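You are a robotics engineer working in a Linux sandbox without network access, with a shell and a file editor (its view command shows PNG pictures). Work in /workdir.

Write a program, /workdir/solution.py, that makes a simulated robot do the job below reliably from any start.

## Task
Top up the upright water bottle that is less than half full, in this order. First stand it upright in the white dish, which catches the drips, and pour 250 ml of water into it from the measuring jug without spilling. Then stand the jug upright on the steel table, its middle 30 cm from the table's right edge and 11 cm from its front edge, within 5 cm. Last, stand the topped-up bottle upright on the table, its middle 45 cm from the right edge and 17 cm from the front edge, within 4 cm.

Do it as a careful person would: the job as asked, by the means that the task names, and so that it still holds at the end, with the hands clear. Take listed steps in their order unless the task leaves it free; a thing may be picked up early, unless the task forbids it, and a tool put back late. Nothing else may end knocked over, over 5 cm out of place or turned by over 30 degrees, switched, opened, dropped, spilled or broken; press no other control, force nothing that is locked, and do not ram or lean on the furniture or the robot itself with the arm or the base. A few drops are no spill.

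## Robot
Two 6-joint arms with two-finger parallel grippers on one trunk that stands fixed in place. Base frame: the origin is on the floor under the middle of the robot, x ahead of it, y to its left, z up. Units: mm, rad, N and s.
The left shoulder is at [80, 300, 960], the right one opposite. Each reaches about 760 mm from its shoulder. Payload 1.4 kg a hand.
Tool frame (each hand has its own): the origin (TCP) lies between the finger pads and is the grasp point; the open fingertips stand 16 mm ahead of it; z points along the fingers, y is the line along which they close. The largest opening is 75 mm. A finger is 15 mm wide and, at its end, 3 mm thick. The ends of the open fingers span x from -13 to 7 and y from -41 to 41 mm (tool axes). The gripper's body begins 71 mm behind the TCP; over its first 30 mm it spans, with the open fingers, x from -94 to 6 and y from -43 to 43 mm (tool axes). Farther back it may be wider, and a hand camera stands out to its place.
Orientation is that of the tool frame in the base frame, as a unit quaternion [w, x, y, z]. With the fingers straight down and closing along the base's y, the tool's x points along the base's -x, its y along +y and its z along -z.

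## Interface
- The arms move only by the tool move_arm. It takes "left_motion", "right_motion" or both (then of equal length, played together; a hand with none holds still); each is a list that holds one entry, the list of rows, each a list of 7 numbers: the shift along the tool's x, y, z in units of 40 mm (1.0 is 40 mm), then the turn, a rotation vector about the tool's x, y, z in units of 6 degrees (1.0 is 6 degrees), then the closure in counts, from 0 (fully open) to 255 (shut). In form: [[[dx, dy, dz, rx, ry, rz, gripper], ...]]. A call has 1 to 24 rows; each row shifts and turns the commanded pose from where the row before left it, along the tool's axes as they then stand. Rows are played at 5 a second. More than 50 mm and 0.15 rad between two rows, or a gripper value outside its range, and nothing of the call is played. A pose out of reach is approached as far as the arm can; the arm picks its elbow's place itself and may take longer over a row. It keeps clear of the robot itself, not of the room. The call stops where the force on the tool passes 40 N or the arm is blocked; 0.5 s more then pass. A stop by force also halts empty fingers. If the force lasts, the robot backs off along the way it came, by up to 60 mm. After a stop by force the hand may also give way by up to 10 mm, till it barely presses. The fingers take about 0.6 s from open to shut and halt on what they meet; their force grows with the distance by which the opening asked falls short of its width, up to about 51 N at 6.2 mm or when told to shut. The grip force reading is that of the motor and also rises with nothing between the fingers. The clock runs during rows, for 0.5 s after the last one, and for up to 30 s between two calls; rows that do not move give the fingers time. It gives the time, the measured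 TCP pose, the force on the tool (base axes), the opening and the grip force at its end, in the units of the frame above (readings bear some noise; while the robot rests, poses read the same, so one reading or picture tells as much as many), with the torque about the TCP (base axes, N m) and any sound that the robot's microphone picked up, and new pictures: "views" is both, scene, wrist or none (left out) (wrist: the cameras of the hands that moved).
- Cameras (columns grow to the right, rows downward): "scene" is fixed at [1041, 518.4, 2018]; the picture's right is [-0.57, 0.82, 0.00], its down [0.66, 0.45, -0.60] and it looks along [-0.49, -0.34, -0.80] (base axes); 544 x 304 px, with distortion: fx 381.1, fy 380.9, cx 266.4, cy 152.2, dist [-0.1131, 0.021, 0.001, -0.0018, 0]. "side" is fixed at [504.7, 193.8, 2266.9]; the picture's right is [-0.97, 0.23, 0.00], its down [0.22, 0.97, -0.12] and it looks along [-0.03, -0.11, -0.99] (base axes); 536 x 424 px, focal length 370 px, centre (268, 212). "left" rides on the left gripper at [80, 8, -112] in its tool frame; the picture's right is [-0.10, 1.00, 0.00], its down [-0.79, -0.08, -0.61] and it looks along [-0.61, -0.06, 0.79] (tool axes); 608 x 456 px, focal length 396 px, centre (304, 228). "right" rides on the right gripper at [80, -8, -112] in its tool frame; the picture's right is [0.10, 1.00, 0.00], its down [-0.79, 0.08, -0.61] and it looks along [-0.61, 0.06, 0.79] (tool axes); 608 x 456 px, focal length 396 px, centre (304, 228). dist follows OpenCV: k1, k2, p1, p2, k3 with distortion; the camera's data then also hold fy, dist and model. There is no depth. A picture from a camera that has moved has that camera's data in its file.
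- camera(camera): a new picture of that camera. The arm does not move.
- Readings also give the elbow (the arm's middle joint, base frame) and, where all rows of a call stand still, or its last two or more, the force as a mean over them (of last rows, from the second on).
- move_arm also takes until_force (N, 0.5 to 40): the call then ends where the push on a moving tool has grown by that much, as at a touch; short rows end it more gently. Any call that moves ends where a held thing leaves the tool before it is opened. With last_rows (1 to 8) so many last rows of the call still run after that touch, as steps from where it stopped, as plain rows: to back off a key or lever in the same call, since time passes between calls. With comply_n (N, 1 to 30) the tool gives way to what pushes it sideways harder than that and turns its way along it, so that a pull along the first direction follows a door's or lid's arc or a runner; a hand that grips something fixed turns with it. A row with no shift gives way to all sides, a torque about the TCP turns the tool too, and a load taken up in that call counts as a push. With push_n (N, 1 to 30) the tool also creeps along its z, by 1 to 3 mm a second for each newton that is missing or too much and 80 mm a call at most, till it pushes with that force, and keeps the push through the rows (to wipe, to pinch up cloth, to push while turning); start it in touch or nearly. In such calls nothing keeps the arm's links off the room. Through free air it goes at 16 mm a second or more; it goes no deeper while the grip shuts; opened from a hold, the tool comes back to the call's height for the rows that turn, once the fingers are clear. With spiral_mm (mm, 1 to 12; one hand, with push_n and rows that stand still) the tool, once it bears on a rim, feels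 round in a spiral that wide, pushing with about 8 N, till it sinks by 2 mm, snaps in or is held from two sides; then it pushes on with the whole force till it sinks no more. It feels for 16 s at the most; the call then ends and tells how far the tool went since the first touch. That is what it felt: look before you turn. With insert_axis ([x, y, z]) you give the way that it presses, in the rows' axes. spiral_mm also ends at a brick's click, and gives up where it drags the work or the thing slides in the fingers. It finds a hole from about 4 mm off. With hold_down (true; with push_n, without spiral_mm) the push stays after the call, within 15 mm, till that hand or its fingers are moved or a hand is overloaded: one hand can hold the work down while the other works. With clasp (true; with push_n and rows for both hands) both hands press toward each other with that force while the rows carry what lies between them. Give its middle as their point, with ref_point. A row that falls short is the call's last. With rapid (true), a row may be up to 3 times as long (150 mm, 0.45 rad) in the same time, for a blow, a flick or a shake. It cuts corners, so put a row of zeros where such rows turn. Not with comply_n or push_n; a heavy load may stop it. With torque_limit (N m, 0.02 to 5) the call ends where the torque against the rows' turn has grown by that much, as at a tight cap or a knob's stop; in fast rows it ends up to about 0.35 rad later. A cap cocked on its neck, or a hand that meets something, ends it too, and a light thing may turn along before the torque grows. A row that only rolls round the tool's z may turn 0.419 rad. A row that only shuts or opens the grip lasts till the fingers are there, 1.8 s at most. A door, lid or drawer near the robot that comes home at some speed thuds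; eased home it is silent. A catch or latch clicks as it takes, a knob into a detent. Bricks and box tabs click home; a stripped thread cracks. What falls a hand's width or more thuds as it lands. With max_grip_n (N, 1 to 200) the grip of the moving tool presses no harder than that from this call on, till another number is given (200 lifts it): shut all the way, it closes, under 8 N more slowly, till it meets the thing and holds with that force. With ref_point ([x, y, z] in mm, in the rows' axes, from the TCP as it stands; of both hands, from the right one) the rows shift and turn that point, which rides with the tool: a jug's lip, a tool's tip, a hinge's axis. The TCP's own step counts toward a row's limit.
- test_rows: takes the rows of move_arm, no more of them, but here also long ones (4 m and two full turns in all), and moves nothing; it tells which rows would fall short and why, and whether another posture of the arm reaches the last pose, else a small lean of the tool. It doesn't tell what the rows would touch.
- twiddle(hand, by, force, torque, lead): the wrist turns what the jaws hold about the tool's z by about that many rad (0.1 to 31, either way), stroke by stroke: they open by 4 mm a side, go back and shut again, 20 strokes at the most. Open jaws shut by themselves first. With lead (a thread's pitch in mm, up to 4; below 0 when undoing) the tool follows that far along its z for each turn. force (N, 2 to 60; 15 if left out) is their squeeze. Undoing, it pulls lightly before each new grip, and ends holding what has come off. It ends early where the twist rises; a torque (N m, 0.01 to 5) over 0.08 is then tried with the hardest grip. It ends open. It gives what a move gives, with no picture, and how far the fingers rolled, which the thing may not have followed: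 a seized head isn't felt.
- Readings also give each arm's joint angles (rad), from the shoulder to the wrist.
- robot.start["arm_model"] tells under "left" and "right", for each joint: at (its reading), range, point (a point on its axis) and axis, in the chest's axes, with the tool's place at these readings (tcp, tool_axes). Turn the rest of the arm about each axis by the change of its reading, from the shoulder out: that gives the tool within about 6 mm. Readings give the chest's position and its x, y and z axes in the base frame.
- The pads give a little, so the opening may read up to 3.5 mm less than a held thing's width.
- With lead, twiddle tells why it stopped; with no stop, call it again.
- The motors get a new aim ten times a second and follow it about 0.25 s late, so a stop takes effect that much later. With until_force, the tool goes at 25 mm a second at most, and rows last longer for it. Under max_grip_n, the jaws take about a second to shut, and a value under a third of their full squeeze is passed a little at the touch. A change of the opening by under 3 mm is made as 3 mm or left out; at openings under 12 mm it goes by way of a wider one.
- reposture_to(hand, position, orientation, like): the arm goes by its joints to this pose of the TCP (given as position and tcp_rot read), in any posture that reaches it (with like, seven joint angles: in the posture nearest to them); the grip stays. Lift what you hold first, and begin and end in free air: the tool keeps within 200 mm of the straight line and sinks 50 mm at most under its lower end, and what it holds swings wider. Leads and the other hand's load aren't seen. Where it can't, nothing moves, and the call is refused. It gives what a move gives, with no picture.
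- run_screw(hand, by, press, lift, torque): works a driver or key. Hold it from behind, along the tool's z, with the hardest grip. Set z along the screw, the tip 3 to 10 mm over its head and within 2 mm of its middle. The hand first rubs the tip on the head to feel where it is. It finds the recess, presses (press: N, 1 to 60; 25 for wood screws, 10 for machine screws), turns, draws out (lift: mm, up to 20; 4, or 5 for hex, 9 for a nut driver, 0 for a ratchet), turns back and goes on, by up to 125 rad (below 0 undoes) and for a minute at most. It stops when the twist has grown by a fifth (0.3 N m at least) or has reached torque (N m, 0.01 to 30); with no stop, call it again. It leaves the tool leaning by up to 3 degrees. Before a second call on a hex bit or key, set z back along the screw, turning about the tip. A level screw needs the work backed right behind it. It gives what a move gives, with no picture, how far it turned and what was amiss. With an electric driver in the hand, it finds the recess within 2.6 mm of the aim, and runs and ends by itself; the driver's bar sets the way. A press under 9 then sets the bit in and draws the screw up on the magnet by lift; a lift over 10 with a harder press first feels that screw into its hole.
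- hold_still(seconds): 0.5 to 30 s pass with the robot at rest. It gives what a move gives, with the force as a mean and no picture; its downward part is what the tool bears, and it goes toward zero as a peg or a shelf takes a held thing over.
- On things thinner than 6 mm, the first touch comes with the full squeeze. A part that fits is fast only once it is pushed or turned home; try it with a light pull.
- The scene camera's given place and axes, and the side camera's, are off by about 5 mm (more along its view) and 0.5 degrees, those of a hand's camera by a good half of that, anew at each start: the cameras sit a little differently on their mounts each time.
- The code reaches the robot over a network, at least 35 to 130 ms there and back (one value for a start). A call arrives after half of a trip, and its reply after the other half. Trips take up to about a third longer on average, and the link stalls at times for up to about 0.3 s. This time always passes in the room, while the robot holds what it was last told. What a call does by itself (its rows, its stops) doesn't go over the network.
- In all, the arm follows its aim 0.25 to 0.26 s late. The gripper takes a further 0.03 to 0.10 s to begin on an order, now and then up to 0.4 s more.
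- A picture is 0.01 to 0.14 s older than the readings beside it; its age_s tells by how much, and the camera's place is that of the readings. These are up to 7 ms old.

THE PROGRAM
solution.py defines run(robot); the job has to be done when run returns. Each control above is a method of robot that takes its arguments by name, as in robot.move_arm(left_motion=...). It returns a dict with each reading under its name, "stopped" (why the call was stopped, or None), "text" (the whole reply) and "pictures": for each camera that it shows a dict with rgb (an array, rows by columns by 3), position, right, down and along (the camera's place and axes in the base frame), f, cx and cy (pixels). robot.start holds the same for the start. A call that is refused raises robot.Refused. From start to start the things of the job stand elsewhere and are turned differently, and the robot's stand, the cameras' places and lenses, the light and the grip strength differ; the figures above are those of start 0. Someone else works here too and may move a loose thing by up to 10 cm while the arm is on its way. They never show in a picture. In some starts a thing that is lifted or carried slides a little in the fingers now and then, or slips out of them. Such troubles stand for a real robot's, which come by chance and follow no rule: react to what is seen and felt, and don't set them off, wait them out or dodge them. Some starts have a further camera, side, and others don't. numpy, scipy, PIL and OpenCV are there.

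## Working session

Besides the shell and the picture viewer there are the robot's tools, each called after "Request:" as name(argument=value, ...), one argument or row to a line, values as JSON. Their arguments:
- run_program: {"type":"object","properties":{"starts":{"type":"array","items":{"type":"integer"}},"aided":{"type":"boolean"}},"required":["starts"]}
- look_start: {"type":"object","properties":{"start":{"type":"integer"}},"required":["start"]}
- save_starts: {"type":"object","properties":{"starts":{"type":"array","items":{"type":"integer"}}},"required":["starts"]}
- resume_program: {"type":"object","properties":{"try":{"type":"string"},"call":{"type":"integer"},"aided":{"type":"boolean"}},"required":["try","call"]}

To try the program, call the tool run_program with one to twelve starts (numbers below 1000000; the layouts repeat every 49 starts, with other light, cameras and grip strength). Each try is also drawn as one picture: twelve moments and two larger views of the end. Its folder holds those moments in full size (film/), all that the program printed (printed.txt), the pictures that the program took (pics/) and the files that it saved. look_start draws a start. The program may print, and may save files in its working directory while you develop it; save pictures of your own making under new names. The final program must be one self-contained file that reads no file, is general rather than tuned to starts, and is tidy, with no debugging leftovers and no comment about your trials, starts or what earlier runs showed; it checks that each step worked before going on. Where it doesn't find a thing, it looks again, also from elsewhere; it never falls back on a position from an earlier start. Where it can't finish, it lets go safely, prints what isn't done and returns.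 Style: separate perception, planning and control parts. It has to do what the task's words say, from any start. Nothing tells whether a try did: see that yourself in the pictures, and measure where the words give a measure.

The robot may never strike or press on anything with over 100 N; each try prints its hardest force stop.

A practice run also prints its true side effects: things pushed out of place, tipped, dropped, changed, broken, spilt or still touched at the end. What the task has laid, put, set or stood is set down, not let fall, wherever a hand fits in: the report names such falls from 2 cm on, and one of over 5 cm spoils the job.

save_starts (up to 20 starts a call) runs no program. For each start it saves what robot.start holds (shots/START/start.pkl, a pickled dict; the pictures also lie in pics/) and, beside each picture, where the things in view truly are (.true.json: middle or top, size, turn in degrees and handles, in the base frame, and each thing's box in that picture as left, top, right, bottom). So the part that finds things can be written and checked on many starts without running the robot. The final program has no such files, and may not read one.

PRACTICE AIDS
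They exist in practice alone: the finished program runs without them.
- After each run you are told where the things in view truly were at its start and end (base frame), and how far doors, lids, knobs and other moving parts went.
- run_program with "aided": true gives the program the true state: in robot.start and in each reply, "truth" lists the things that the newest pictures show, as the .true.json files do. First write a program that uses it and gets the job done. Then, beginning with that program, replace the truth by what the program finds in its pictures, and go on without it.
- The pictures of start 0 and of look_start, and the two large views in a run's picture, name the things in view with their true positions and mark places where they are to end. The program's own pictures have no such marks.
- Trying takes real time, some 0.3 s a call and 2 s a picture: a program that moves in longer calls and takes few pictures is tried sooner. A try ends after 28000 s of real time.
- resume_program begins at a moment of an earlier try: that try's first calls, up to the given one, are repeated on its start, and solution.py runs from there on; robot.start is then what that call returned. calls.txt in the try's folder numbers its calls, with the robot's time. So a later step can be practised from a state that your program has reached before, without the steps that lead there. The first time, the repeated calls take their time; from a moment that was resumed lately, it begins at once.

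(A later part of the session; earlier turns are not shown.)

```bash
cd /workdir; cat src/90_job.py devlog.py wd.py build.sh ed.py
```

```text
# ======================================================================================
# The job
# ======================================================================================

class Job:
    """Takes the first step that is not done, judged by what the cameras have seen, until none is left."""
    ZONES = [("right", 300), ("right", 570), ("left", 620), ("left", 350), ("left", 780), ("right", 160)]
    MOST_STEPS, MOST_SETBACKS = 40, 8
    HOVER = 10.0  # of the bottle's foot over the dish's floor while it draws the dish along

    def __init__(self, robot):
        self.robot, self.world = robot, World(robot.start)
        self.hands = Hands(robot, self.world)
        self.handler, self.lookout, self.gauge = self.hands.handler, self.hands.lookout, self.hands.lookout.gauge
        self.dish_home = None  # from the table's corner, noted before the dish is first drawn away
        self.looked_from = []

    def run(self):
        setbacks = 0
        for count in range(self.MOST_STEPS):
            try:
                step = self.next_step() if count else self.hands.rise
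                if step is None or setbacks > self.MOST_SETBACKS:
                    break
                step()
            except (Setback, self.robot.Refused) as trouble:
                print(f"Setback: {trouble}")
                setbacks += 1
                self.free_hands()
        self.free_hands()
        undone = self.undone()
        print("Not done: " + "; ".join(undone) if undone else f"Done: poured {self.gauge.poured:.0f} ml.")

    def free_hands(self):
        for limb in self.world.limbs.values():
            for _ in range(3):
                try:
                    self.hands.free(limb)
                    break
                except (Setback, self.robot.Refused) as trouble:
                    print(f"Setback: {trouble}")

    # ----- the state of the job

    def next_step(self):
        world = self.world
        if not world.table.found:
            return self.find_table
        if not world.jug.holder and not all(thing.sure for thing in world.loose):
            return self.find_things
        if not self.is_filled() and not self.is_bottle_ready():
            return self.stand_bottle_in_dish
        if not self.is_filled() or not self.is_jug_placed():
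            if not world.jug.holder:
                return self.take_jug if self.handler.handle_strain(world.jug.pose) < 0.5 else self.turn_jug
            return self.stand_jug if self.is_filled() else self.pour
        if not self.is_bottle_placed() or not self.is_dish_home():
            return self.stand_bottle_on_table
        return None

    def undone(self):
        checks = [(self.is_filled(), f"the pouring ({self.gauge.poured:.0f} ml are in)"),
                  (self.is_jug_placed(), "standing the jug at its place"),
                  (self.is_bottle_placed(), "standing the bottle at its place"),
                  (self.is_dish_home(), "putting the dish back")]
        return [name for done, name in checks if not done]

    def is_filled(self):
        return self.gauge.poured > AMOUNT - 2 * Pour.SHORTFALL

    def is_bottle_ready(self):
        return self.world.over_dish(self.world.bottle.spot) and self.handler.pour_azimuth()[1] < 0.9

    def is_jug_placed(self):
        jug = self.world.jug
        return (jug.sure and not jug.holder
                and apart(apply(jug.pose, JUG.MIDDLE), self.world.table.spot + JUG_GOAL) < JUG_LEEWAY - 8)

    def is_bottle_placed(self):
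        bottle = self.world.bottle
        return (bottle.sure and not bottle.holder and not self.world.over_dish(bottle.spot)
                and apart(bottle.spot, self.world.table.spot + BOTTLE_GOAL) < BOTTLE_LEEWAY - 3)

    def is_dish_home(self):
        return apart(self.world.dish.spot, self.home()) < DISH_LEEWAY - 2

    def home(self):
        return self.world.dish.spot if self.dish_home is None else self.world.table.spot + self.dish_home

    # ----- looking

    def find_table(self):
        right, corner = self.world.limbs["right"], self.world.table.spot
        self.hands.view(right, [corner + lattice((-65, 5, 75, 145), (-80, -30, 30, 90))],
                        lambda eyes: norm((eyes - corner - (45, 150, 0)) * (0.01, 0.005, 0)), self.looked_from)
        if not self.lookout.find_table(right):
            self.looked_from.append(origin(right.camera()))
            raise Setback("the table's corner is not to be seen")

    def find_things(self):
        world = self.world
        first_time = not any(thing.found for thing in world.loose)
        eyes = []
        for count, (hand, middle) in enumerate(self.ZONES):
            if all(thing.found for thing in world.loose) and not (first_time and count < 4):
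                break
            limb, zone = world.limbs[hand], lattice((30, 140, 250), middle + np.array([-110, 0, 110]), (0, 140))
            self.hands.view(limb, [world.table.spot + zone], shunned=self.looked_from)
            self.lookout.look(limb, world.loose)
            eyes.append(origin(limb.camera()))
        for thing in world.loose:
            if not thing.found:
                self.looked_from += eyes
                raise Setback(f"the {thing.name} is not to be seen")
            if not thing.sure:
                self.hands.seek(thing)

    # ----- the bottle and the dish

    def stand_bottle_in_dish(self):
        spot = self.handler.dish_spot(self.home())
        self.take_bottle([self.world.dish.spot + DISH.FLOOR, spot + DISH.FLOOR])
        self.lower_into_dish(spot)
        self.draw_dish(self.handler.dish_spot(self.home()))
        self.leave_in_dish()

    def stand_bottle_on_table(self):
        bottle, dish = self.world.bottle, self.world.dish
        dish_spot, spot = self.handler.last_spots(self.home())
        drawing = apart(dish_spot, dish.spot) > 1
        self.take_bottle([dish_spot + DISH.FLOOR, spot] if drawing else [spot])
        if drawing:
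            self.lower_into_dish(dish_spot)
            self.draw_dish(dish_spot)
        spot = self.handler.last_spots(self.home(), dish_stays=True)[1]
        frame, strain = self.handler.bottle_pose(bottle, [spot])
        if drawing and strain > 1.2:
            self.leave_in_dish()
            return
        if self.is_low_in_dish():
            self.hands.lead(bottle, standing(dish.spot + DISH.FLOOR + np.outer((self.HOVER, LIFT["bottle"]), UP),
                                             yaw_of(bottle.pose)))
        beside = shifted(frame, unit(spot - dish.spot) * max(108 - apart(spot, dish.spot), 0))
        self.hands.hover(bottle, lambda: beside, LIFT["bottle"], dish)
        self.hands.lead(bottle, shifted(beside, UP * self.HOVER))
        self.set_down(bottle, frame, dish)

    def take_bottle(self, spots):
        """Lifts the bottle, in the dish only a little, by the grip that suits these later spots."""
        bottle, dish = self.world.bottle, self.world.dish
        weight = BOTTLE.EMPTY_WEIGHT + WATER_WEIGHT * BOTTLE.volume(self.gauge.level)
        limb, grip = self.handler.neck_grip(spots, weight)
        later = [standing(spot + UP * LIFT["bottle"] / 2, yaw_of(bottle.pose)) for spot in spots]
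        self.hands.take(limb, bottle, grip, later, near=[dish])
        self.hands.lift(bottle, weight, self.HOVER if self.is_low_in_dish() else LIFT["bottle"])

    def is_low_in_dish(self):
        spot = self.world.bottle.spot
        return self.world.over_dish(spot) and spot[2] < TABLE_HEIGHT + 40

    def lower_into_dish(self, later):
        """Brings the bottle's foot into the dish, which is then to be drawn to the later spot."""
        bottle, dish = self.world.bottle, self.world.dish

        def place():
            return self.handler.bottle_pose(bottle, [dish.spot + DISH.FLOOR, later + DISH.FLOOR])[0]

        if not self.is_low_in_dish():
            self.hands.hover(bottle, place, LIFT["bottle"], dish)
            if not dish.sure and dish not in self.hands.check(bottle, dish):
                raise Setback("the dish is not to be seen")
            self.hands.lead(bottle, standing(dish.spot + DISH.FLOOR + UP * self.HOVER, yaw_of(bottle.pose)))

    def leave_in_dish(self):
        bottle, dish = self.world.bottle, self.world.dish
        self.set_down(bottle, standing(dish.spot + DISH.FLOOR, yaw_of(bottle.pose)), dish)

    def draw_dish(self, spot):
        """Slides the dish to a spot by the foot of the bottle, which hovers in it."""
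        bottle, dish = self.world.bottle, self.world.dish
        for _ in range(3):
            if apart(spot, dish.spot) < 5:
                return
            self.dish_home = self.home() - self.world.table.spot
            ahead = spot + unit(spot - dish.spot) * DISH.SLACK + DISH.FLOOR + UP * self.HOVER
            self.hands.arms[bottle.holder].take_up(0.7)
            self.hands.lead(bottle, standing(ahead, yaw_of(bottle.pose)), GENTLE)
            self.world.stand(dish, spot, 0.0, 8)
            if dish not in self.hands.check(bottle, dish):
                raise Setback("the dish is not to be seen")

    # ----- the jug

    def turn_jug(self):
        """Pinches the rim and slides the jug round, so that its handle comes within reach."""
        jug, limb = self.world.jug, self.handler.pourer
        grip, path = self.handler.rim_stroke()
        self.hands.take(limb, jug, grip, path[1::2])
        arm = self.hands.arms[limb]
        arm.follow(arm.goal[None], STEADY, Handler.SLIDING_LOAD)
        self.hands.lead(jug, path)
        self.hands.let_go(limb)
        self.world.loosen(jug, variances((8, 8, 0), (0, 0, 8)))
        self.lookout.look(self.world.other(limb), [jug])

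    def take_jug(self):
        jug = self.world.jug
        self.hands.take(self.handler.pourer, jug, self.handler.handle_grip, [shifted(jug.pose, UP * LIFT["jug"])])
        self.hands.lift(jug, Handler.JUG_WEIGHT - WATER_WEIGHT * self.gauge.poured, LIFT["jug"])

    def pour(self):
        Pour(self.hands).run()

    def stand_jug(self):
        jug, frame = self.world.jug, self.handler.jug_pose()
        way = [*line_between(jug.pose, shifted(frame, UP * LIFT["jug"]), 3), frame]
        tools = [each @ inverse(jug.frame) for each in way] + [frame @ self.handler.handle_grip.stand_off]
        self.hands.watch(jug.holder, tools, [(jug, each) for each in way], [apply(frame, JUG.skin)])
        self.hands.check(jug, self.world.dish, self.world.bottle)
        jug.holder.centre = apply(jug.frame, Handler.CENTRES["jug"])
        self.hands.hover(jug, lambda: frame, LIFT["jug"])
        self.set_down(jug, frame)

    def set_down(self, thing, frame, *near):
        watcher = self.world.other(thing.holder)
        self.hands.put(thing, frame)
        self.lookout.look(watcher, [*near, thing])


def run(robot):
    Job(robot).run()

# ---- dev logging
import pickle as _pk,time as _tm,traceback as _tb,sys as _sys
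np.set_printoptions(precision=1,suppress=True,linewidth=200)
def _true(ths):
    T={}
    for t in ths or []:
        n=t['name']
        if n=='measuring jug':T['jug']=(np.array(t['centre'])+14.7*heading(rad(t['yaw']+180)),t['yaw']+180,t.get('tilt'))
        if n=='part-filled water bottle':T['bottle']=(np.array(t['centre']),0,t.get('tilt'))
        if n=='dish':T['dish']=(np.array(t.get('top',t.get('centre'))),t.get('yaw',0),t.get('tilt'))
    return T
class Recorder:
    def __init__(s,robot):
        s.robot,s.start,s.Refused,s.n,s.t0=robot,robot.start,robot.Refused,0,_tm.time();s.f=open('rec.pkl','wb');s.log=open('log.txt','w');s.job=None;s.truth={};s.pending=None
        _pk.dump(robot.start,s.f)
    def say(s,*a):
        print(f'{s.n:3d} {s.job.world.clock if s.job else 0:6.1f} {_tm.time()-s.t0:5.0f}s',*a,file=s.log,flush=True)
    def flush(s):
        if s.pending is None or not s.job:return
        w=s.job.world;hand,n,where=s.pending;s.pending=None;g=s.job.gauge
        _pk.dump(('est',n,hand,dict(cam=w.limbs[hand].camera(),poses={t.name:t.pose for t in [w.table,*w.loose] if t.found},bare=w.jug.shape is BARE_JUG,level=g.level,where=where,clock=w.clock)),s.f);s.f.flush()
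        out=[]
        for t in w.loose:
            if t.found:
                c=apply(t.pose,(0,0,{'jug':72,'bottle':117,'dish':4}[t.name]));e=''
                if t.name in s.truth:
                    p,y,tl=s.truth[t.name];e=f' err{(c-p).round()}'+(f' dyaw{np.degrees(wrap(yaw_of(t.pose)-rad(y))):.0f}' if t.name=='jug' else '')+(f' tilt{np.degrees(tilt_of(t.pose)):.0f}/{tl}' if t.holder else '')
                out.append(f"{t.name}{'' if t.sure else '?'}{'*' if t.holder else ''}{t.spot.round()}{e}")
        s.say('  pic',hand[0],where,' '.join(out),f'lv{g.level}')
    def __getattr__(s,name):
        def call(**kw):
            s.flush();s.n+=1
            try:r=getattr(s.robot,name)(**kw)
            except s.Refused as e:
                s.n-=1;_pk.dump(('refused',s.n,name,kw,str(e)),s.f);s.say('REFUSED',name,e);raise
            lean={k:({h:{a:b for a,b in d.items() if a!='rgb'} for h,d in v.items()} if k=='pictures' and v else v) for k,v in r.items()}
            _pk.dump(('call',s.n,name,kw,lean),s.f);s.f.flush()
            if name=='camera':
                s.truth=_true(r.get('truth'));s.pending=(kw['camera'],s.n,'<'.join(f.name for f in _tb.extract_stack()[-3:-7:-1]))
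            elif s.job:
                h=kw.get('hand') or ('left' if 'left_motion' in kw else 'right');rows=len(kw[h+'_motion'][0]) if h+'_motion' in kw else 'rep'
                l=s.job.world.limbs[h];a=s.job.hands.arms[l];q=np.array(r[h+'_joint angles'])[Chain.JOINTS]
                miss=origin(l.chain.forward(q)[0])-origin(l.chain.forward(a.goal)[0])
                snd=[x for x in r.get('text','').split('\n') if 'sound' in x.lower() or 'hear' in x.lower()]
                s.say(' ',h[0],rows,'<'.join(f.name for f in _tb.extract_stack()[-4:-8:-1]),f"miss{miss.round()} dq{np.degrees(q-a.goal)} w{r[h+'_gripper_width']} g{r[h+'_finger_force']} F{np.round(r[h+'_force'])} W{l.weight:.1f} lead{l.lead:.0f}",r['stopped'] or '',*snd)
            return r
        return call
def _trace(R,cls,names):
    for n in names.split():
        def g(self,*a,_f=getattr(cls,n),_n=n,**k):
            R.flush();R.say(_n.upper())
            try:return _f(self,*a,**k)
            except Exception as e:
                R.flush();R.say('RAISED',repr(e),'<'.join(f.name for f in _tb.extract_tb(e.__traceback__)[::-1]));raise
        setattr(cls,n,g)
def run(robot):
    R=Recorder(robot);R.job=job=Job(R)
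    _trace(R,Job,'find_table find_things stand_bottle_in_dish stand_bottle_on_table draw_dish turn_jug take_jug pour stand_jug free_hands');_trace(R,Pour,'_stream _pause')
    def absorb(limb,thing,fit,_f=job.world.absorb):
        R.say(f'     fit {thing.name} {fit.score:.2f} sh{fit.share:.2f} su{fit.surprise:.1f}');_f(limb,thing,fit)
    job.world.absorb=absorb
    def look(self,_f=Pour._look):
        m=_f(self);R.say(f'   POUR tilt {np.degrees(self.tilt):.1f}/{np.degrees(tilt_of(self.jug.pose)):.1f} dry {np.degrees(self.dry_tilt):.0f} water {self.water:.0f} poured {self.gauge.poured:.0f} lip',standing((0,0,0),-self.azimuth)[:3,:3]@(apply(self.jug.pose,JUG.LIP)-apply(self.bottle.pose,BOTTLE.MOUTH)));return m
    Pour._look=look
    try:
        job.run()
        if EXTRA:
            R.say('EXTRA');w=job.world;l=w.limbs['right']
            job.hands.view(l,[apply(w.jug.pose,JUG.skin)],lambda e:((e[:,2]-1090)/60)**2);job.lookout.look(l,[w.jug])
    except Exception:_tb.print_exc(limit=-4,file=_sys.stdout)
    finally:R.flush();R.say('END');print(f'clock {job.world.clock:.0f} real {_tm.time()-R.t0:.0f}')
EXTRA=True
import signal
def _timeout(*_): raise SystemExit('watchdog')
signal.signal(signal.SIGALRM,_timeout); signal.alarm(7800)
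#!/bin/bash
# ./build.sh [extra dev files]  -> solution.py ; with no args the final file
cd /workdir
if [ $# -eq 0 ]; then cat src/*.py > solution.py; else cat wd.py src/*.py "$@" > solution.py; fi
python3 -m py_compile solution.py && wc -l solution.py
def sub(p,a,b,n=1):
    p=p if p.startswith('/') else '/workdir/'+p
    s=open(p).read();assert a in s,(p,a);open(p,'w').write(s.replace(a,b,n))
def cut(p,a,b,new):
    "replace from the start of a up to the start of b (None: the end)"
    p=p if p.startswith('/') else '/workdir/'+p
    s=open(p).read();i=s.index(a);j=len(s) if b is None else s.index(b,i+1);open(p,'w').write(s[:i]+new+s[j:])
```

```bash
cd /workdir; cat mock2.py; cat t28.py; cat rec.py
```

```text
"offline mock: soft arms, grasping, dish drag, pouring, crude renderer"
from dev import *
import traceback,io,contextlib
class Obj:
    def __init__(s,name,shape,frame): s.name,s.shape,s.frame,s.holder,s.rel,s.mode=name,shape,frame,None,None,None
class Mock:
    class Refused(Exception): pass
    def __init__(s,n,nudge=False,slide=False,slip=False,save=None):
        s.rng=np.random.default_rng(n);s.start=pickle.load(open(f'/workdir/shots/{n%49}/start.pkl','rb'));T=truths(n)
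        s.L={h:Limb(h,s.start,None) for h in HANDS};s.cmd={};s.closure={h:0. for h in HANDS};s.clock=0.;s.calls=0;s.pics=0;s.save=save
        for h,l in s.L.items():
            l.error=l.error+np.linalg.cholesky(Limb.SPREAD)@s.rng.normal(size=24)*.9;s.cmd[h]=l.posture.copy()
        s.table=T['table'];s.dish,s.bottle,s.jug=Obj('dish',DISH,T['dish']),Obj('bottle',BOTTLE,T['bottle']),Obj('jug',JUG,T['jug'])
        s.things=[s.dish,s.bottle,s.jug];s.home=origin(s.dish.frame).copy()
        s.vj=s.rng.uniform(480,700);s.vb=s.vb0=BOTTLE.volume(74);s.air=[];s.spill=0;s.flow=0;s.cpu=time.process_time();s.cpusum=0
        s.notes={};s.nudge=s.rng.uniform(3,60) if nudge else None;s.slide=slide;s.slip=s.rng.uniform(1,25) if slip else None;s.heldtime=0
        s.bias=s.rng.normal(size=3)*.004
        s.bg=cv2.resize(s.rng.uniform(70,120,(12,16,1)).astype(np.float32).repeat(3,2),(608,456),interpolation=cv2.INTER_CUBIC)
        s.noise=s.rng.normal(size=(500,650,3)).astype(np.float32)*2.5
    def note(s,k,v,worse=max):
        old=s.notes.get(k);s.notes[k]=(round(float(v),1),round(s.clock)) if old is None or worse(old[0],v)!=old[0] else old
    def weight(s,o): return {'jug':1+s.vj*WATER_WEIGHT,'bottle':.25+s.vb*WATER_WEIGHT}[o.name]
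    def floor(s,o): return 894 if o is s.bottle and apart(origin(o.frame),origin(s.dish.frame))<40 else 890
    def held(s,h): return next((o for o in s.things if o.holder==h),None)
    def step(s,dt):
        s.clock+=dt
        for h,l in s.L.items():
            o=s.held(h);fr=np.array([.006,.008,.008,.02,.02,.02])
            def at(w):
                q=l.posture
                for _ in range(2):
                    want=s.cmd[h]-w*l.chain.sag(q,l.centre);q=np.clip(l.posture,want-fr,want+fr)
                return q
            if o is None or o.mode=='rim':
                l.weight=0;l.posture=at(min(s.weight(o)*.4,3) if o else 0)
                if o:
                    F=l.tool()@o.rel;p=apply(F,o.pt);F=standing((0,0,890),yaw_of(F));o.frame=shifted(F,(p-apply(F,o.pt))*(1,1,0));s.note('rim z err',abs(p[2]-890-o.pt[2]))
            else:
                c=Handler.CENTRES[o.name]+((25*tilt_of(o.frame),0,0) if o is s.jug else 0);l.centre=apply(o.rel,c);W=s.weight(o)
                def low(w):
                    l.weight=w;F=l.tool(at(w))@o.rel;return F[2,3]-s.floor(o)
                w=W
                if low(W)<0:
                    a,b=-60,W
                    for _ in range(12):
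                        w=(a+b)/2
                        if low(w)<0:b=w
                        else:a=w
                    s.note('press '+o.name,-w)
                l.weight=w;l.posture=at(w);o.frame=l.tool()@o.rel
                if w==W:
                    s.heldtime+=dt
                    if s.slide and s.rng.random()<dt/12:
                        o.rel=nudged(o.rel,np.linalg.cholesky(Thing.slide(type('x',(),{'frame':o.rel}),1.5)+1e-9*np.eye(6))@s.rng.normal(size=6));print(f'   [slide {o.name} {s.clock:.0f}]')
                    if s.slip and s.heldtime>s.slip and o.frame[2,3]<960 and (o is s.jug or not 40<apart(origin(o.frame),origin(s.dish.frame))<95):
                        s.slip=None;print(f'   [slip {o.name} {s.clock:.0f}]');s.release(o);l.opening=0
            # fingers
            want=75*(1-s.closure[h]/255);o=s.held(h)
            if o and want>l.opening+1:s.release(o);o=None
            if not o:
                l.opening=float(np.clip(want,l.opening-90*dt,l.opening+125*dt))
                if want<5:s.grasp(h)
        b,d=origin(s.bottle.frame),origin(s.dish.frame)
        if b[2]<930:
            g=apart(b,d)
            if 22<g<50: s.dish.frame=shifted(s.dish.frame,unit((b-d)*(1,1,0))*(g-22));s.note('dish pulled',g-22)
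            elif 50<=g<88: s.note('HIT bottle-dish',min(g-50,88-g))
        for o in s.things[1:]:
            for p in s.things:
                if p is not o and not(o is s.bottle and p is s.dish):
                    g=p.shape.distance(apply(inverse(p.frame)@o.frame,JUG.wall[:,::6].reshape(-1,3) if o is s.jug else o.shape.skin)).min()+(3 if o.frame[2,3]>1000 or p.frame[2,3]>1000 else 0)
                    if g<0:s.note(f'HIT {o.name}-{p.name}',-g)
        bl={h:l.balls() for h,l in s.L.items()}
        for h,B in bl.items():
            for p in s.things:
                g=(p.shape.distance(apply(inverse(p.frame),B.centres))-B.radii)[0 if p is s.dish else 6:].min()
                if g<0:s.note(f'HIT {h}-{p.name}',-g)
            bx=Room.FURNITURE+origin(s.table);e=B.centres[:,None];g=(box_distance(np.maximum(bx[:,0]-e,e-bx[:,1]))-B.radii[:,None]).min(0)
            if g.min()<0:s.note(f'HIT {h}-box{np.argmin(g)}',-g.min())
        g=(pair_distances(bl['left'].centres,bl['right'].centres)-bl['right'].radii-bl['left'].radii[:,None]).min()
        if g<0:s.note('HIT arms',-g)
        # water
        F=s.jug.frame;head=max(s.vj-JUG.capacity(tilt_of(F))-15,0);s.flow=17*(head/60)**2;out=min(s.flow*dt,head);s.vj-=out
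        if out>.01:
            hit=apply(F,JUG.LIP)+heading(yaw_of(F))*(1+s.flow*.2);m=apply(s.bottle.frame,BOTTLE.MOUTH);off=apart(hit,m)
            s.note('stream off',off);s.note('flow',s.flow);s.note('lip low',hit[2]-m[2],min);s.note('lip high',hit[2]-m[2])
            share=np.clip((13.5-off)/6,0,1);s.air.append((s.clock+.25,out*share));s.spill+=out*(1-share)
        s.vb+=sum(v for t,v in s.air if t<=s.clock);s.air=[a for a in s.air if a[0]>s.clock]
        if s.nudge and s.clock>s.nudge:
            o=s.things[s.rng.integers(3)];F=shifted(o.frame,heading(s.rng.uniform(0,7))*s.rng.uniform(40,100));rel=origin(F)-origin(s.table)
            free=all(p is o or apart(origin(F),origin(p.frame))>150 and apart(origin(o.frame),origin(p.frame))>40 for p in s.things) and 60<rel[0]<230 and rel[1]>170
            free=free and all((o.shape.distance(apply(inverse(G),B.centres))-B.radii).min()>30 for B in bl.values() for G in (F,o.frame))
            if free and not o.holder:
                o.frame=F;s.nudge=None;print(f'   [nudge {o.name} {s.clock:.0f}]')
                if o is s.dish:s.home=origin(F).copy()
    def grasp(s,h):
        l=s.L[h];T=l.tool();rim=[p for p in JUG.rim[0]-UP*5]
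        for o,mode,pts,w in [(s.bottle,'neck',np.outer(np.arange(214,233,2),UP),24),(s.jug,'bar',JUG.bar[0],10),(s.jug,'rim',np.array(rim),2)]:
            if l.opening>w:continue
            P=apply(inverse(T)@o.frame,pts);ok=(np.abs(P[:,0]+3)<10)&(P[:,2]<(12 if mode!='neck' else 8))&(P[:,2]>-30)&(np.abs(P[:,1])<(36 if mode=='neck' else 18))
            if ok.any() and not o.holder and l.opening>w-20:
                k=np.argmin(np.where(ok,norm(P*(1,.1,.3)),1e9));s.note('grasp off '+mode,abs(P[k,1]))
                o.rel=shifted(inverse(T)@o.frame,(0,-P[k,1],0));o.holder,o.mode,o.pt=h,mode,pts[k];l.opening=w;l.centre=apply(o.rel,Handler.CENTRES[o.name])
                if mode=='bar':o.rel=pose(axes=rotation((rad(s.rng.normal()*1),0,rad(s.rng.normal()*2.5))))@o.rel
                return
    def release(s,o):
        s.note('fall '+o.name,o.frame[2,3]-s.floor(o));s.note('tilt at release',np.degrees(tilt_of(o.frame)))
        o.frame=standing((*origin(o.frame)[:2],s.floor(o)),yaw_of(o.frame));o.holder=None
    def begin(s):
        dt=time.process_time()-s.cpu;s.cpusum+=dt;s.calls+=1
        assert s.calls<1500
        for _ in range(int(np.ceil((dt+.09)/.4))):s.step((dt+.09)/np.ceil((dt+.09)/.4))
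    def reply(s,stopped=None):
        r={'clock':s.clock,'stopped':stopped,'text':''}
        for h,l in s.L.items():
            r[h+'_joint angles']=np.insert(l.posture,2,0).tolist();r[h+'_gripper_width']=l.opening;r[h+'_force']=[0,0,0];r[h+'_finger_force']=0
        s.cpu=time.process_time();return r
    def ik(s,h,T):
        c=s.L[h].chain;q=s.cmd[h].copy()
        for _ in range(12):
            tool,points,axes=c.forward(q);st=step_between(tool,T);e=np.r_[tool[:3,:3]@st[:3],200*tool[:3,:3]@st[3:]]
            if norm(e)<.01:break
            J=np.concatenate([np.cross(axes,origin(tool)-points),200*axes],-1);q=q+np.linalg.solve(J@J.T+4*np.eye(6),J@e)
        if norm(e)>3 or c.margin(q)<-.01:s.note('short '+h,max(norm(e),-c.margin(q)*300))
        s.note('sing '+h,abs(np.sin(q[4])),min);s.note('wristrad '+h,apart(points[3],points[0]),min)
        return np.clip(q,c.low-.2,c.high)
    def move_arm(s,max_grip_n=None,views=None,**kw):
        s.begin()
        for h in HANDS:
            for row in kw.get(h+'_motion',[[]])[0]:
                row=np.array(row);assert len(kw[h+'_motion'][0])<=24 and 0<=row[6]<=255
                if norm(row[:3])*40>50 or norm(row[3:6])*rad(6)>.15:print('REFUSED',row);raise s.Refused('row too long')
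                s.cmd[h]=s.ik(h,nudged(s.L[h].chain.forward(s.cmd[h])[0],row[:6]*np.repeat([40,rad(6)],3)));s.closure[h]=row[6];s.step(.2)
        s.step(.25);s.step(.25)
        for h,l in s.L.items():s.note('lead at rows',norm(origin(l.chain.forward(s.cmd[h])[0])-origin(l.chain.forward(l.posture)[0])))
        return s.reply()
    def reposture_to(s,hand,position,orientation,like):
        s.begin();a=s.cmd[hand];b=np.array(like)[Chain.JOINTS]
        for k in (.33,.67,1,1):s.cmd[hand]=a+(b-a)*k;s.step(.2)
        return s.reply()
    def camera(s,camera):
        s.begin();s.pics+=1;l=s.L[camera];d=dict(s.start['pictures'][camera]);d['rgb']=s.render(l)
        F=l.chain.forward(l.posture)[0]@l.mount;d.update(position=origin(F),right=F[:3,0],down=F[:3,1],along=F[:3,2])
        if s.save:cv2.imwrite(f'{s.save}/{s.pics:03d}_{camera}.png',d['rgb'][:,:,::-1])
        s.cpu=time.process_time();return {'pictures':{camera:d}}
    def render(s,l):
        C=inverse(l.camera());im=s.bg.copy();P=l.lens
        def px(F,p):
            c=apply(C@F,np.array(p,float));return np.int32(np.clip(P.pixels(c[c[:,2]>25]),-3000,3000)*8)
        def mask(polys,hull=True):
            m=np.zeros((456,608),np.uint8)
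            for p in polys:
                if len(p)>2:cv2.fillPoly(m,[cv2.convexHull(p) if hull else p],255,cv2.LINE_AA,3)
            return cv2.erode(m,np.ones((2,2)))//2+cv2.erode(m,np.ones((2,2)),anchor=(0,0))//2
        def blend(m,col,a=1.):
            x,y,w,h=cv2.boundingRect(m);k=m[y:y+h,x:x+w,None]*np.float32(a/255);v=im[y:y+h,x:x+w];v+=(np.float32(col)-v)*k
        def line(p,col,closed=False):
            m=np.zeros((456,608),np.uint8);cv2.polylines(m,[p],closed,255,1,cv2.LINE_AA,3);blend(m,col)
        blend(mask([px(s.table,lattice(np.linspace(0,600,20),np.linspace(0,1300,30)))]),(125,122,120))
        for pts,_,k in TABLE.lines[:2]:line(px(s.table,pts),(230,230,225))
        eye=origin(l.camera());order=sorted(s.things,key=lambda o:-apart(origin(o.frame),eye)-(50 if o is s.dish else 0))
        for o in order:
            F=o.frame
            if o is s.dish:
                blend(mask([px(F,np.r_[circle(50.7,0,40)[0],circle(58.5,38,40)[0]])]),(160,156,140));blend(mask([px(F,circle(61.2,40,60)[0])]),(225,220,200))
            elif o is s.bottle:
                S=np.r_[BOTTLE.samples[:-1:2],[(12.6,232.5)]];rings=[circle(r,z,24)[0] for r,z in S]
                blend(mask([px(F,np.r_[a,b]) for a,b in zip(rings,rings[1:])]),(30,70,125),.85)
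                lv=BOTTLE.level(s.vb)+s.rng.normal()*min(s.flow/8,2);zs=np.linspace(3,lv,14);rings=[circle(BOTTLE.radius_at(z)-1.5,z,24)[0] for z in zs]
                blend(mask([px(F,np.r_[a,b]) for a,b in zip(rings,rings[1:])]),(58,100,140),.9)
                if apart(origin(F),origin(s.dish.frame))<40:
                    a=bearing(apply(inverse(s.dish.frame),eye))+np.linspace(-1,1,20)
                    blend(mask([px(s.dish.frame,np.r_[heading(a)*50.7,heading(a[::-1])*58.5+UP*38])],False),(160,156,140))
            else:
                W=JUG.wall[:,::4];rings=[circle(50.6,1.7,60)[0],W[8],W[16],W[19],W[22],JUG.rim[0]]
                blend(mask([px(F,np.r_[a,b]) for a,b in zip(rings,rings[1:])]),(185,185,178),.33);line(px(F,JUG.rim[0]),(200,200,195),True)
                e=apply(inverse(F),eye);p,_,r=JUG.bar_sides(e);vis=~JUG.covers(e,p,0)
                blend(mask([px(F,[p[k]+r[k],p[k]-r[k],p[k+1]+r[k+1],p[k+1]-r[k+1]]) for k in range(len(p)-1) if vis[k]]),(195,195,188),.55)
        o=next(x for x in s.L.values() if x is not l);B=o.balls();c=apply(C,B.centres);m=np.zeros((456,608),np.uint8)
        near=min(norm(origin(t.frame)-eye) for t in s.things)
        for p,r in zip(c,B.radii):
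            if p[2]>r and norm(p)<near+60:cv2.circle(m,tuple(int(v) for v in np.clip(P.pixels(p),-3000,3000)),int(.7*r*P.focal[0]/p[2]),255,-1)
        blend(m,(45,45,45));blend(cv2.erode(np.uint8(~P._clear_pixels(l.opening))*255,np.ones((15,15))),(40,40,40))
        a,b=s.rng.integers(40,size=2);return np.uint8(np.clip(im+s.noise[a:a+456,b:b+608],0,255))
    def result(s):
        t=origin(s.table);j=apart(apply(s.jug.frame,(-14.7,0,0)),t+JUG_GOAL);j2=apart(origin(s.jug.frame),t+JUG_GOAL);b=apart(origin(s.bottle.frame),t+BOTTLE_GOAL);d=apart(origin(s.dish.frame),s.home)
        ok=max(j,j2)<50 and b<40 and d<50 and abs(s.vb-s.vb0-250)<25 and s.spill<5 and not any(o.holder for o in s.things)
        return f"{'OK  ' if ok else 'FAIL'} in {s.vb-s.vb0:.0f} spill {s.spill:.0f} jug {j:.0f}/{j2:.0f} bottle {b:.0f} dish {d:.0f} t {s.clock:.0f} cpu {s.cpusum:.0f} calls {s.calls} pics {s.pics}"
def trace(cls,names,M):
    for n in names:
        f=cls.__dict__[n];f=getattr(f,'orig',f)
        def g(self,*a,_f=f,_n=n,**k):
            print(f'  {M.clock:6.1f} {_n}');return _f(self,*a,**k)
        g.orig=f;setattr(cls,n,g)
if __name__=='__main__':
    opts={a:True for a in sys.argv[1:] if a in('nudge','slide','slip')};V='-v' in sys.argv
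    for n in [int(a) for a in sys.argv[1:] if a.isdigit()]:
        if 'save' in sys.argv:os.system('rm -rf /tmp/mp;mkdir -p /tmp/mp');opts['save']='/tmp/mp'
        M=Mock(n,**opts);t=time.time()
        if V:
            trace(Job,'find_table find_things stand_bottle_in_dish stand_bottle_on_table draw_dish turn_jug take_jug pour stand_jug'.split(),M);trace(Pour,['_stream','_pause'],M)
        try:run(M)
        except Exception:traceback.print_exc(limit=-5,file=sys.stdout)
        print(n,M.result(),f'({time.time()-t:.0f}s)');print('    ',' '.join(f'{k}={v[0]}@{v[1]}' for k,v in M.notes.items() if V or k.startswith(('HIT','short','stream')) or k.startswith(('fall','press','grasp')) and v[0]>6),flush=True)
from mock2 import *
M=Mock(int(sys.argv[1]));os.makedirs('/tmp/mock',exist_ok=True);os.chdir('/tmp/mock')
exec(open('/workdir/devlog.py').read());run(M);print(M.result())
from dev import *
def record(d):
    f=open(f'{d}/rec.pkl','rb');R=dict(start=pickle.load(f),calls={},est={},dir=d)
    while True:
        try:e=pickle.load(f)
        except EOFError:break
        if e[0]=='call':R['calls'][e[1]]=e[2:]
        if e[0]=='est':R['est'][e[1]]=dict(e[3],hand=e[2])
    fs=[f for f in sorted(glob.glob(f'{d}/pics/*.png'),key=lambda f:int(os.path.basename(f).split('_')[0])) if not os.path.basename(f).startswith('000')]
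    R['files']=dict(zip([n for n,c in R['calls'].items() if c[0]=='camera'],fs))
    return R
def opening(R,n,h):
    for k in range(n,0,-1):
        r=R['calls'][k][2]
        if h+'_gripper_width' in r:return r[h+'_gripper_width']
    return 75
def pic(R,n,scale=1.):
    h=R['calls'][n][1]['camera'];d=dict(R['calls'][n][2]['pictures'][h]);d['rgb']=cv2.imread(R['files'][n])[:,:,::-1].copy()
    return Picture(h,d,opening(R,n,h),scale)
def truth(R,n):
    return {t['name']:t for t in R['calls'][n][2].get('truth') or []}
def overlay(R,n,s=1,crop=None,marks=True,r=3):
    P=pic(R,n);E=R['est'][n];C=inverse(E['cam']);uvs=[]
    for name,sh in (('bottle',BOTTLE),('dish',DISH),('jug',BARE_JUG if E['bare'] else JUG)):
        if name in E['poses'] and marks:
            F=C@E['poses'][name];p=apply(F,sh.contours(origin(inverse(F)))[0]);uvs.append(P.pixels(p[p[:,2]>30])[::2])
        else:uvs.append([])
    if 'bottle' in E['poses'] and E['level'] and marks:uvs.append(P.pixels(Gauge()._arcs(C@E['poses']['bottle'])[int(E['level']-12)][[0,1,2,-3,-2,-1]]))
    return draw(P,uvs,s,crop,f"{R['dir'][-7:]} {n} {E['hand'][0]} {E['where'].split('<')[1] if '<' in E['where'] else ''} lv{E['level']}",r)
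if __name__=='__main__':
    a=sys.argv[1:];d=glob.glob(f'runs/{a[0]}')[0];R=record(d);ns=[]
    for x in a[2:]:
        if '-' in x:
            lo,hi,*st=map(int,x.split('-'));ns+=[n for n in R['est'] if lo<=n<=hi][::st[0] if st else 1]
        elif x.isdigit():ns.append(int(x))
    cols=int(a[1]);mont([overlay(R,n,marks='raw' not in a) for n in ns],cols,'v/a.png',min(1,1824/608/cols))
```

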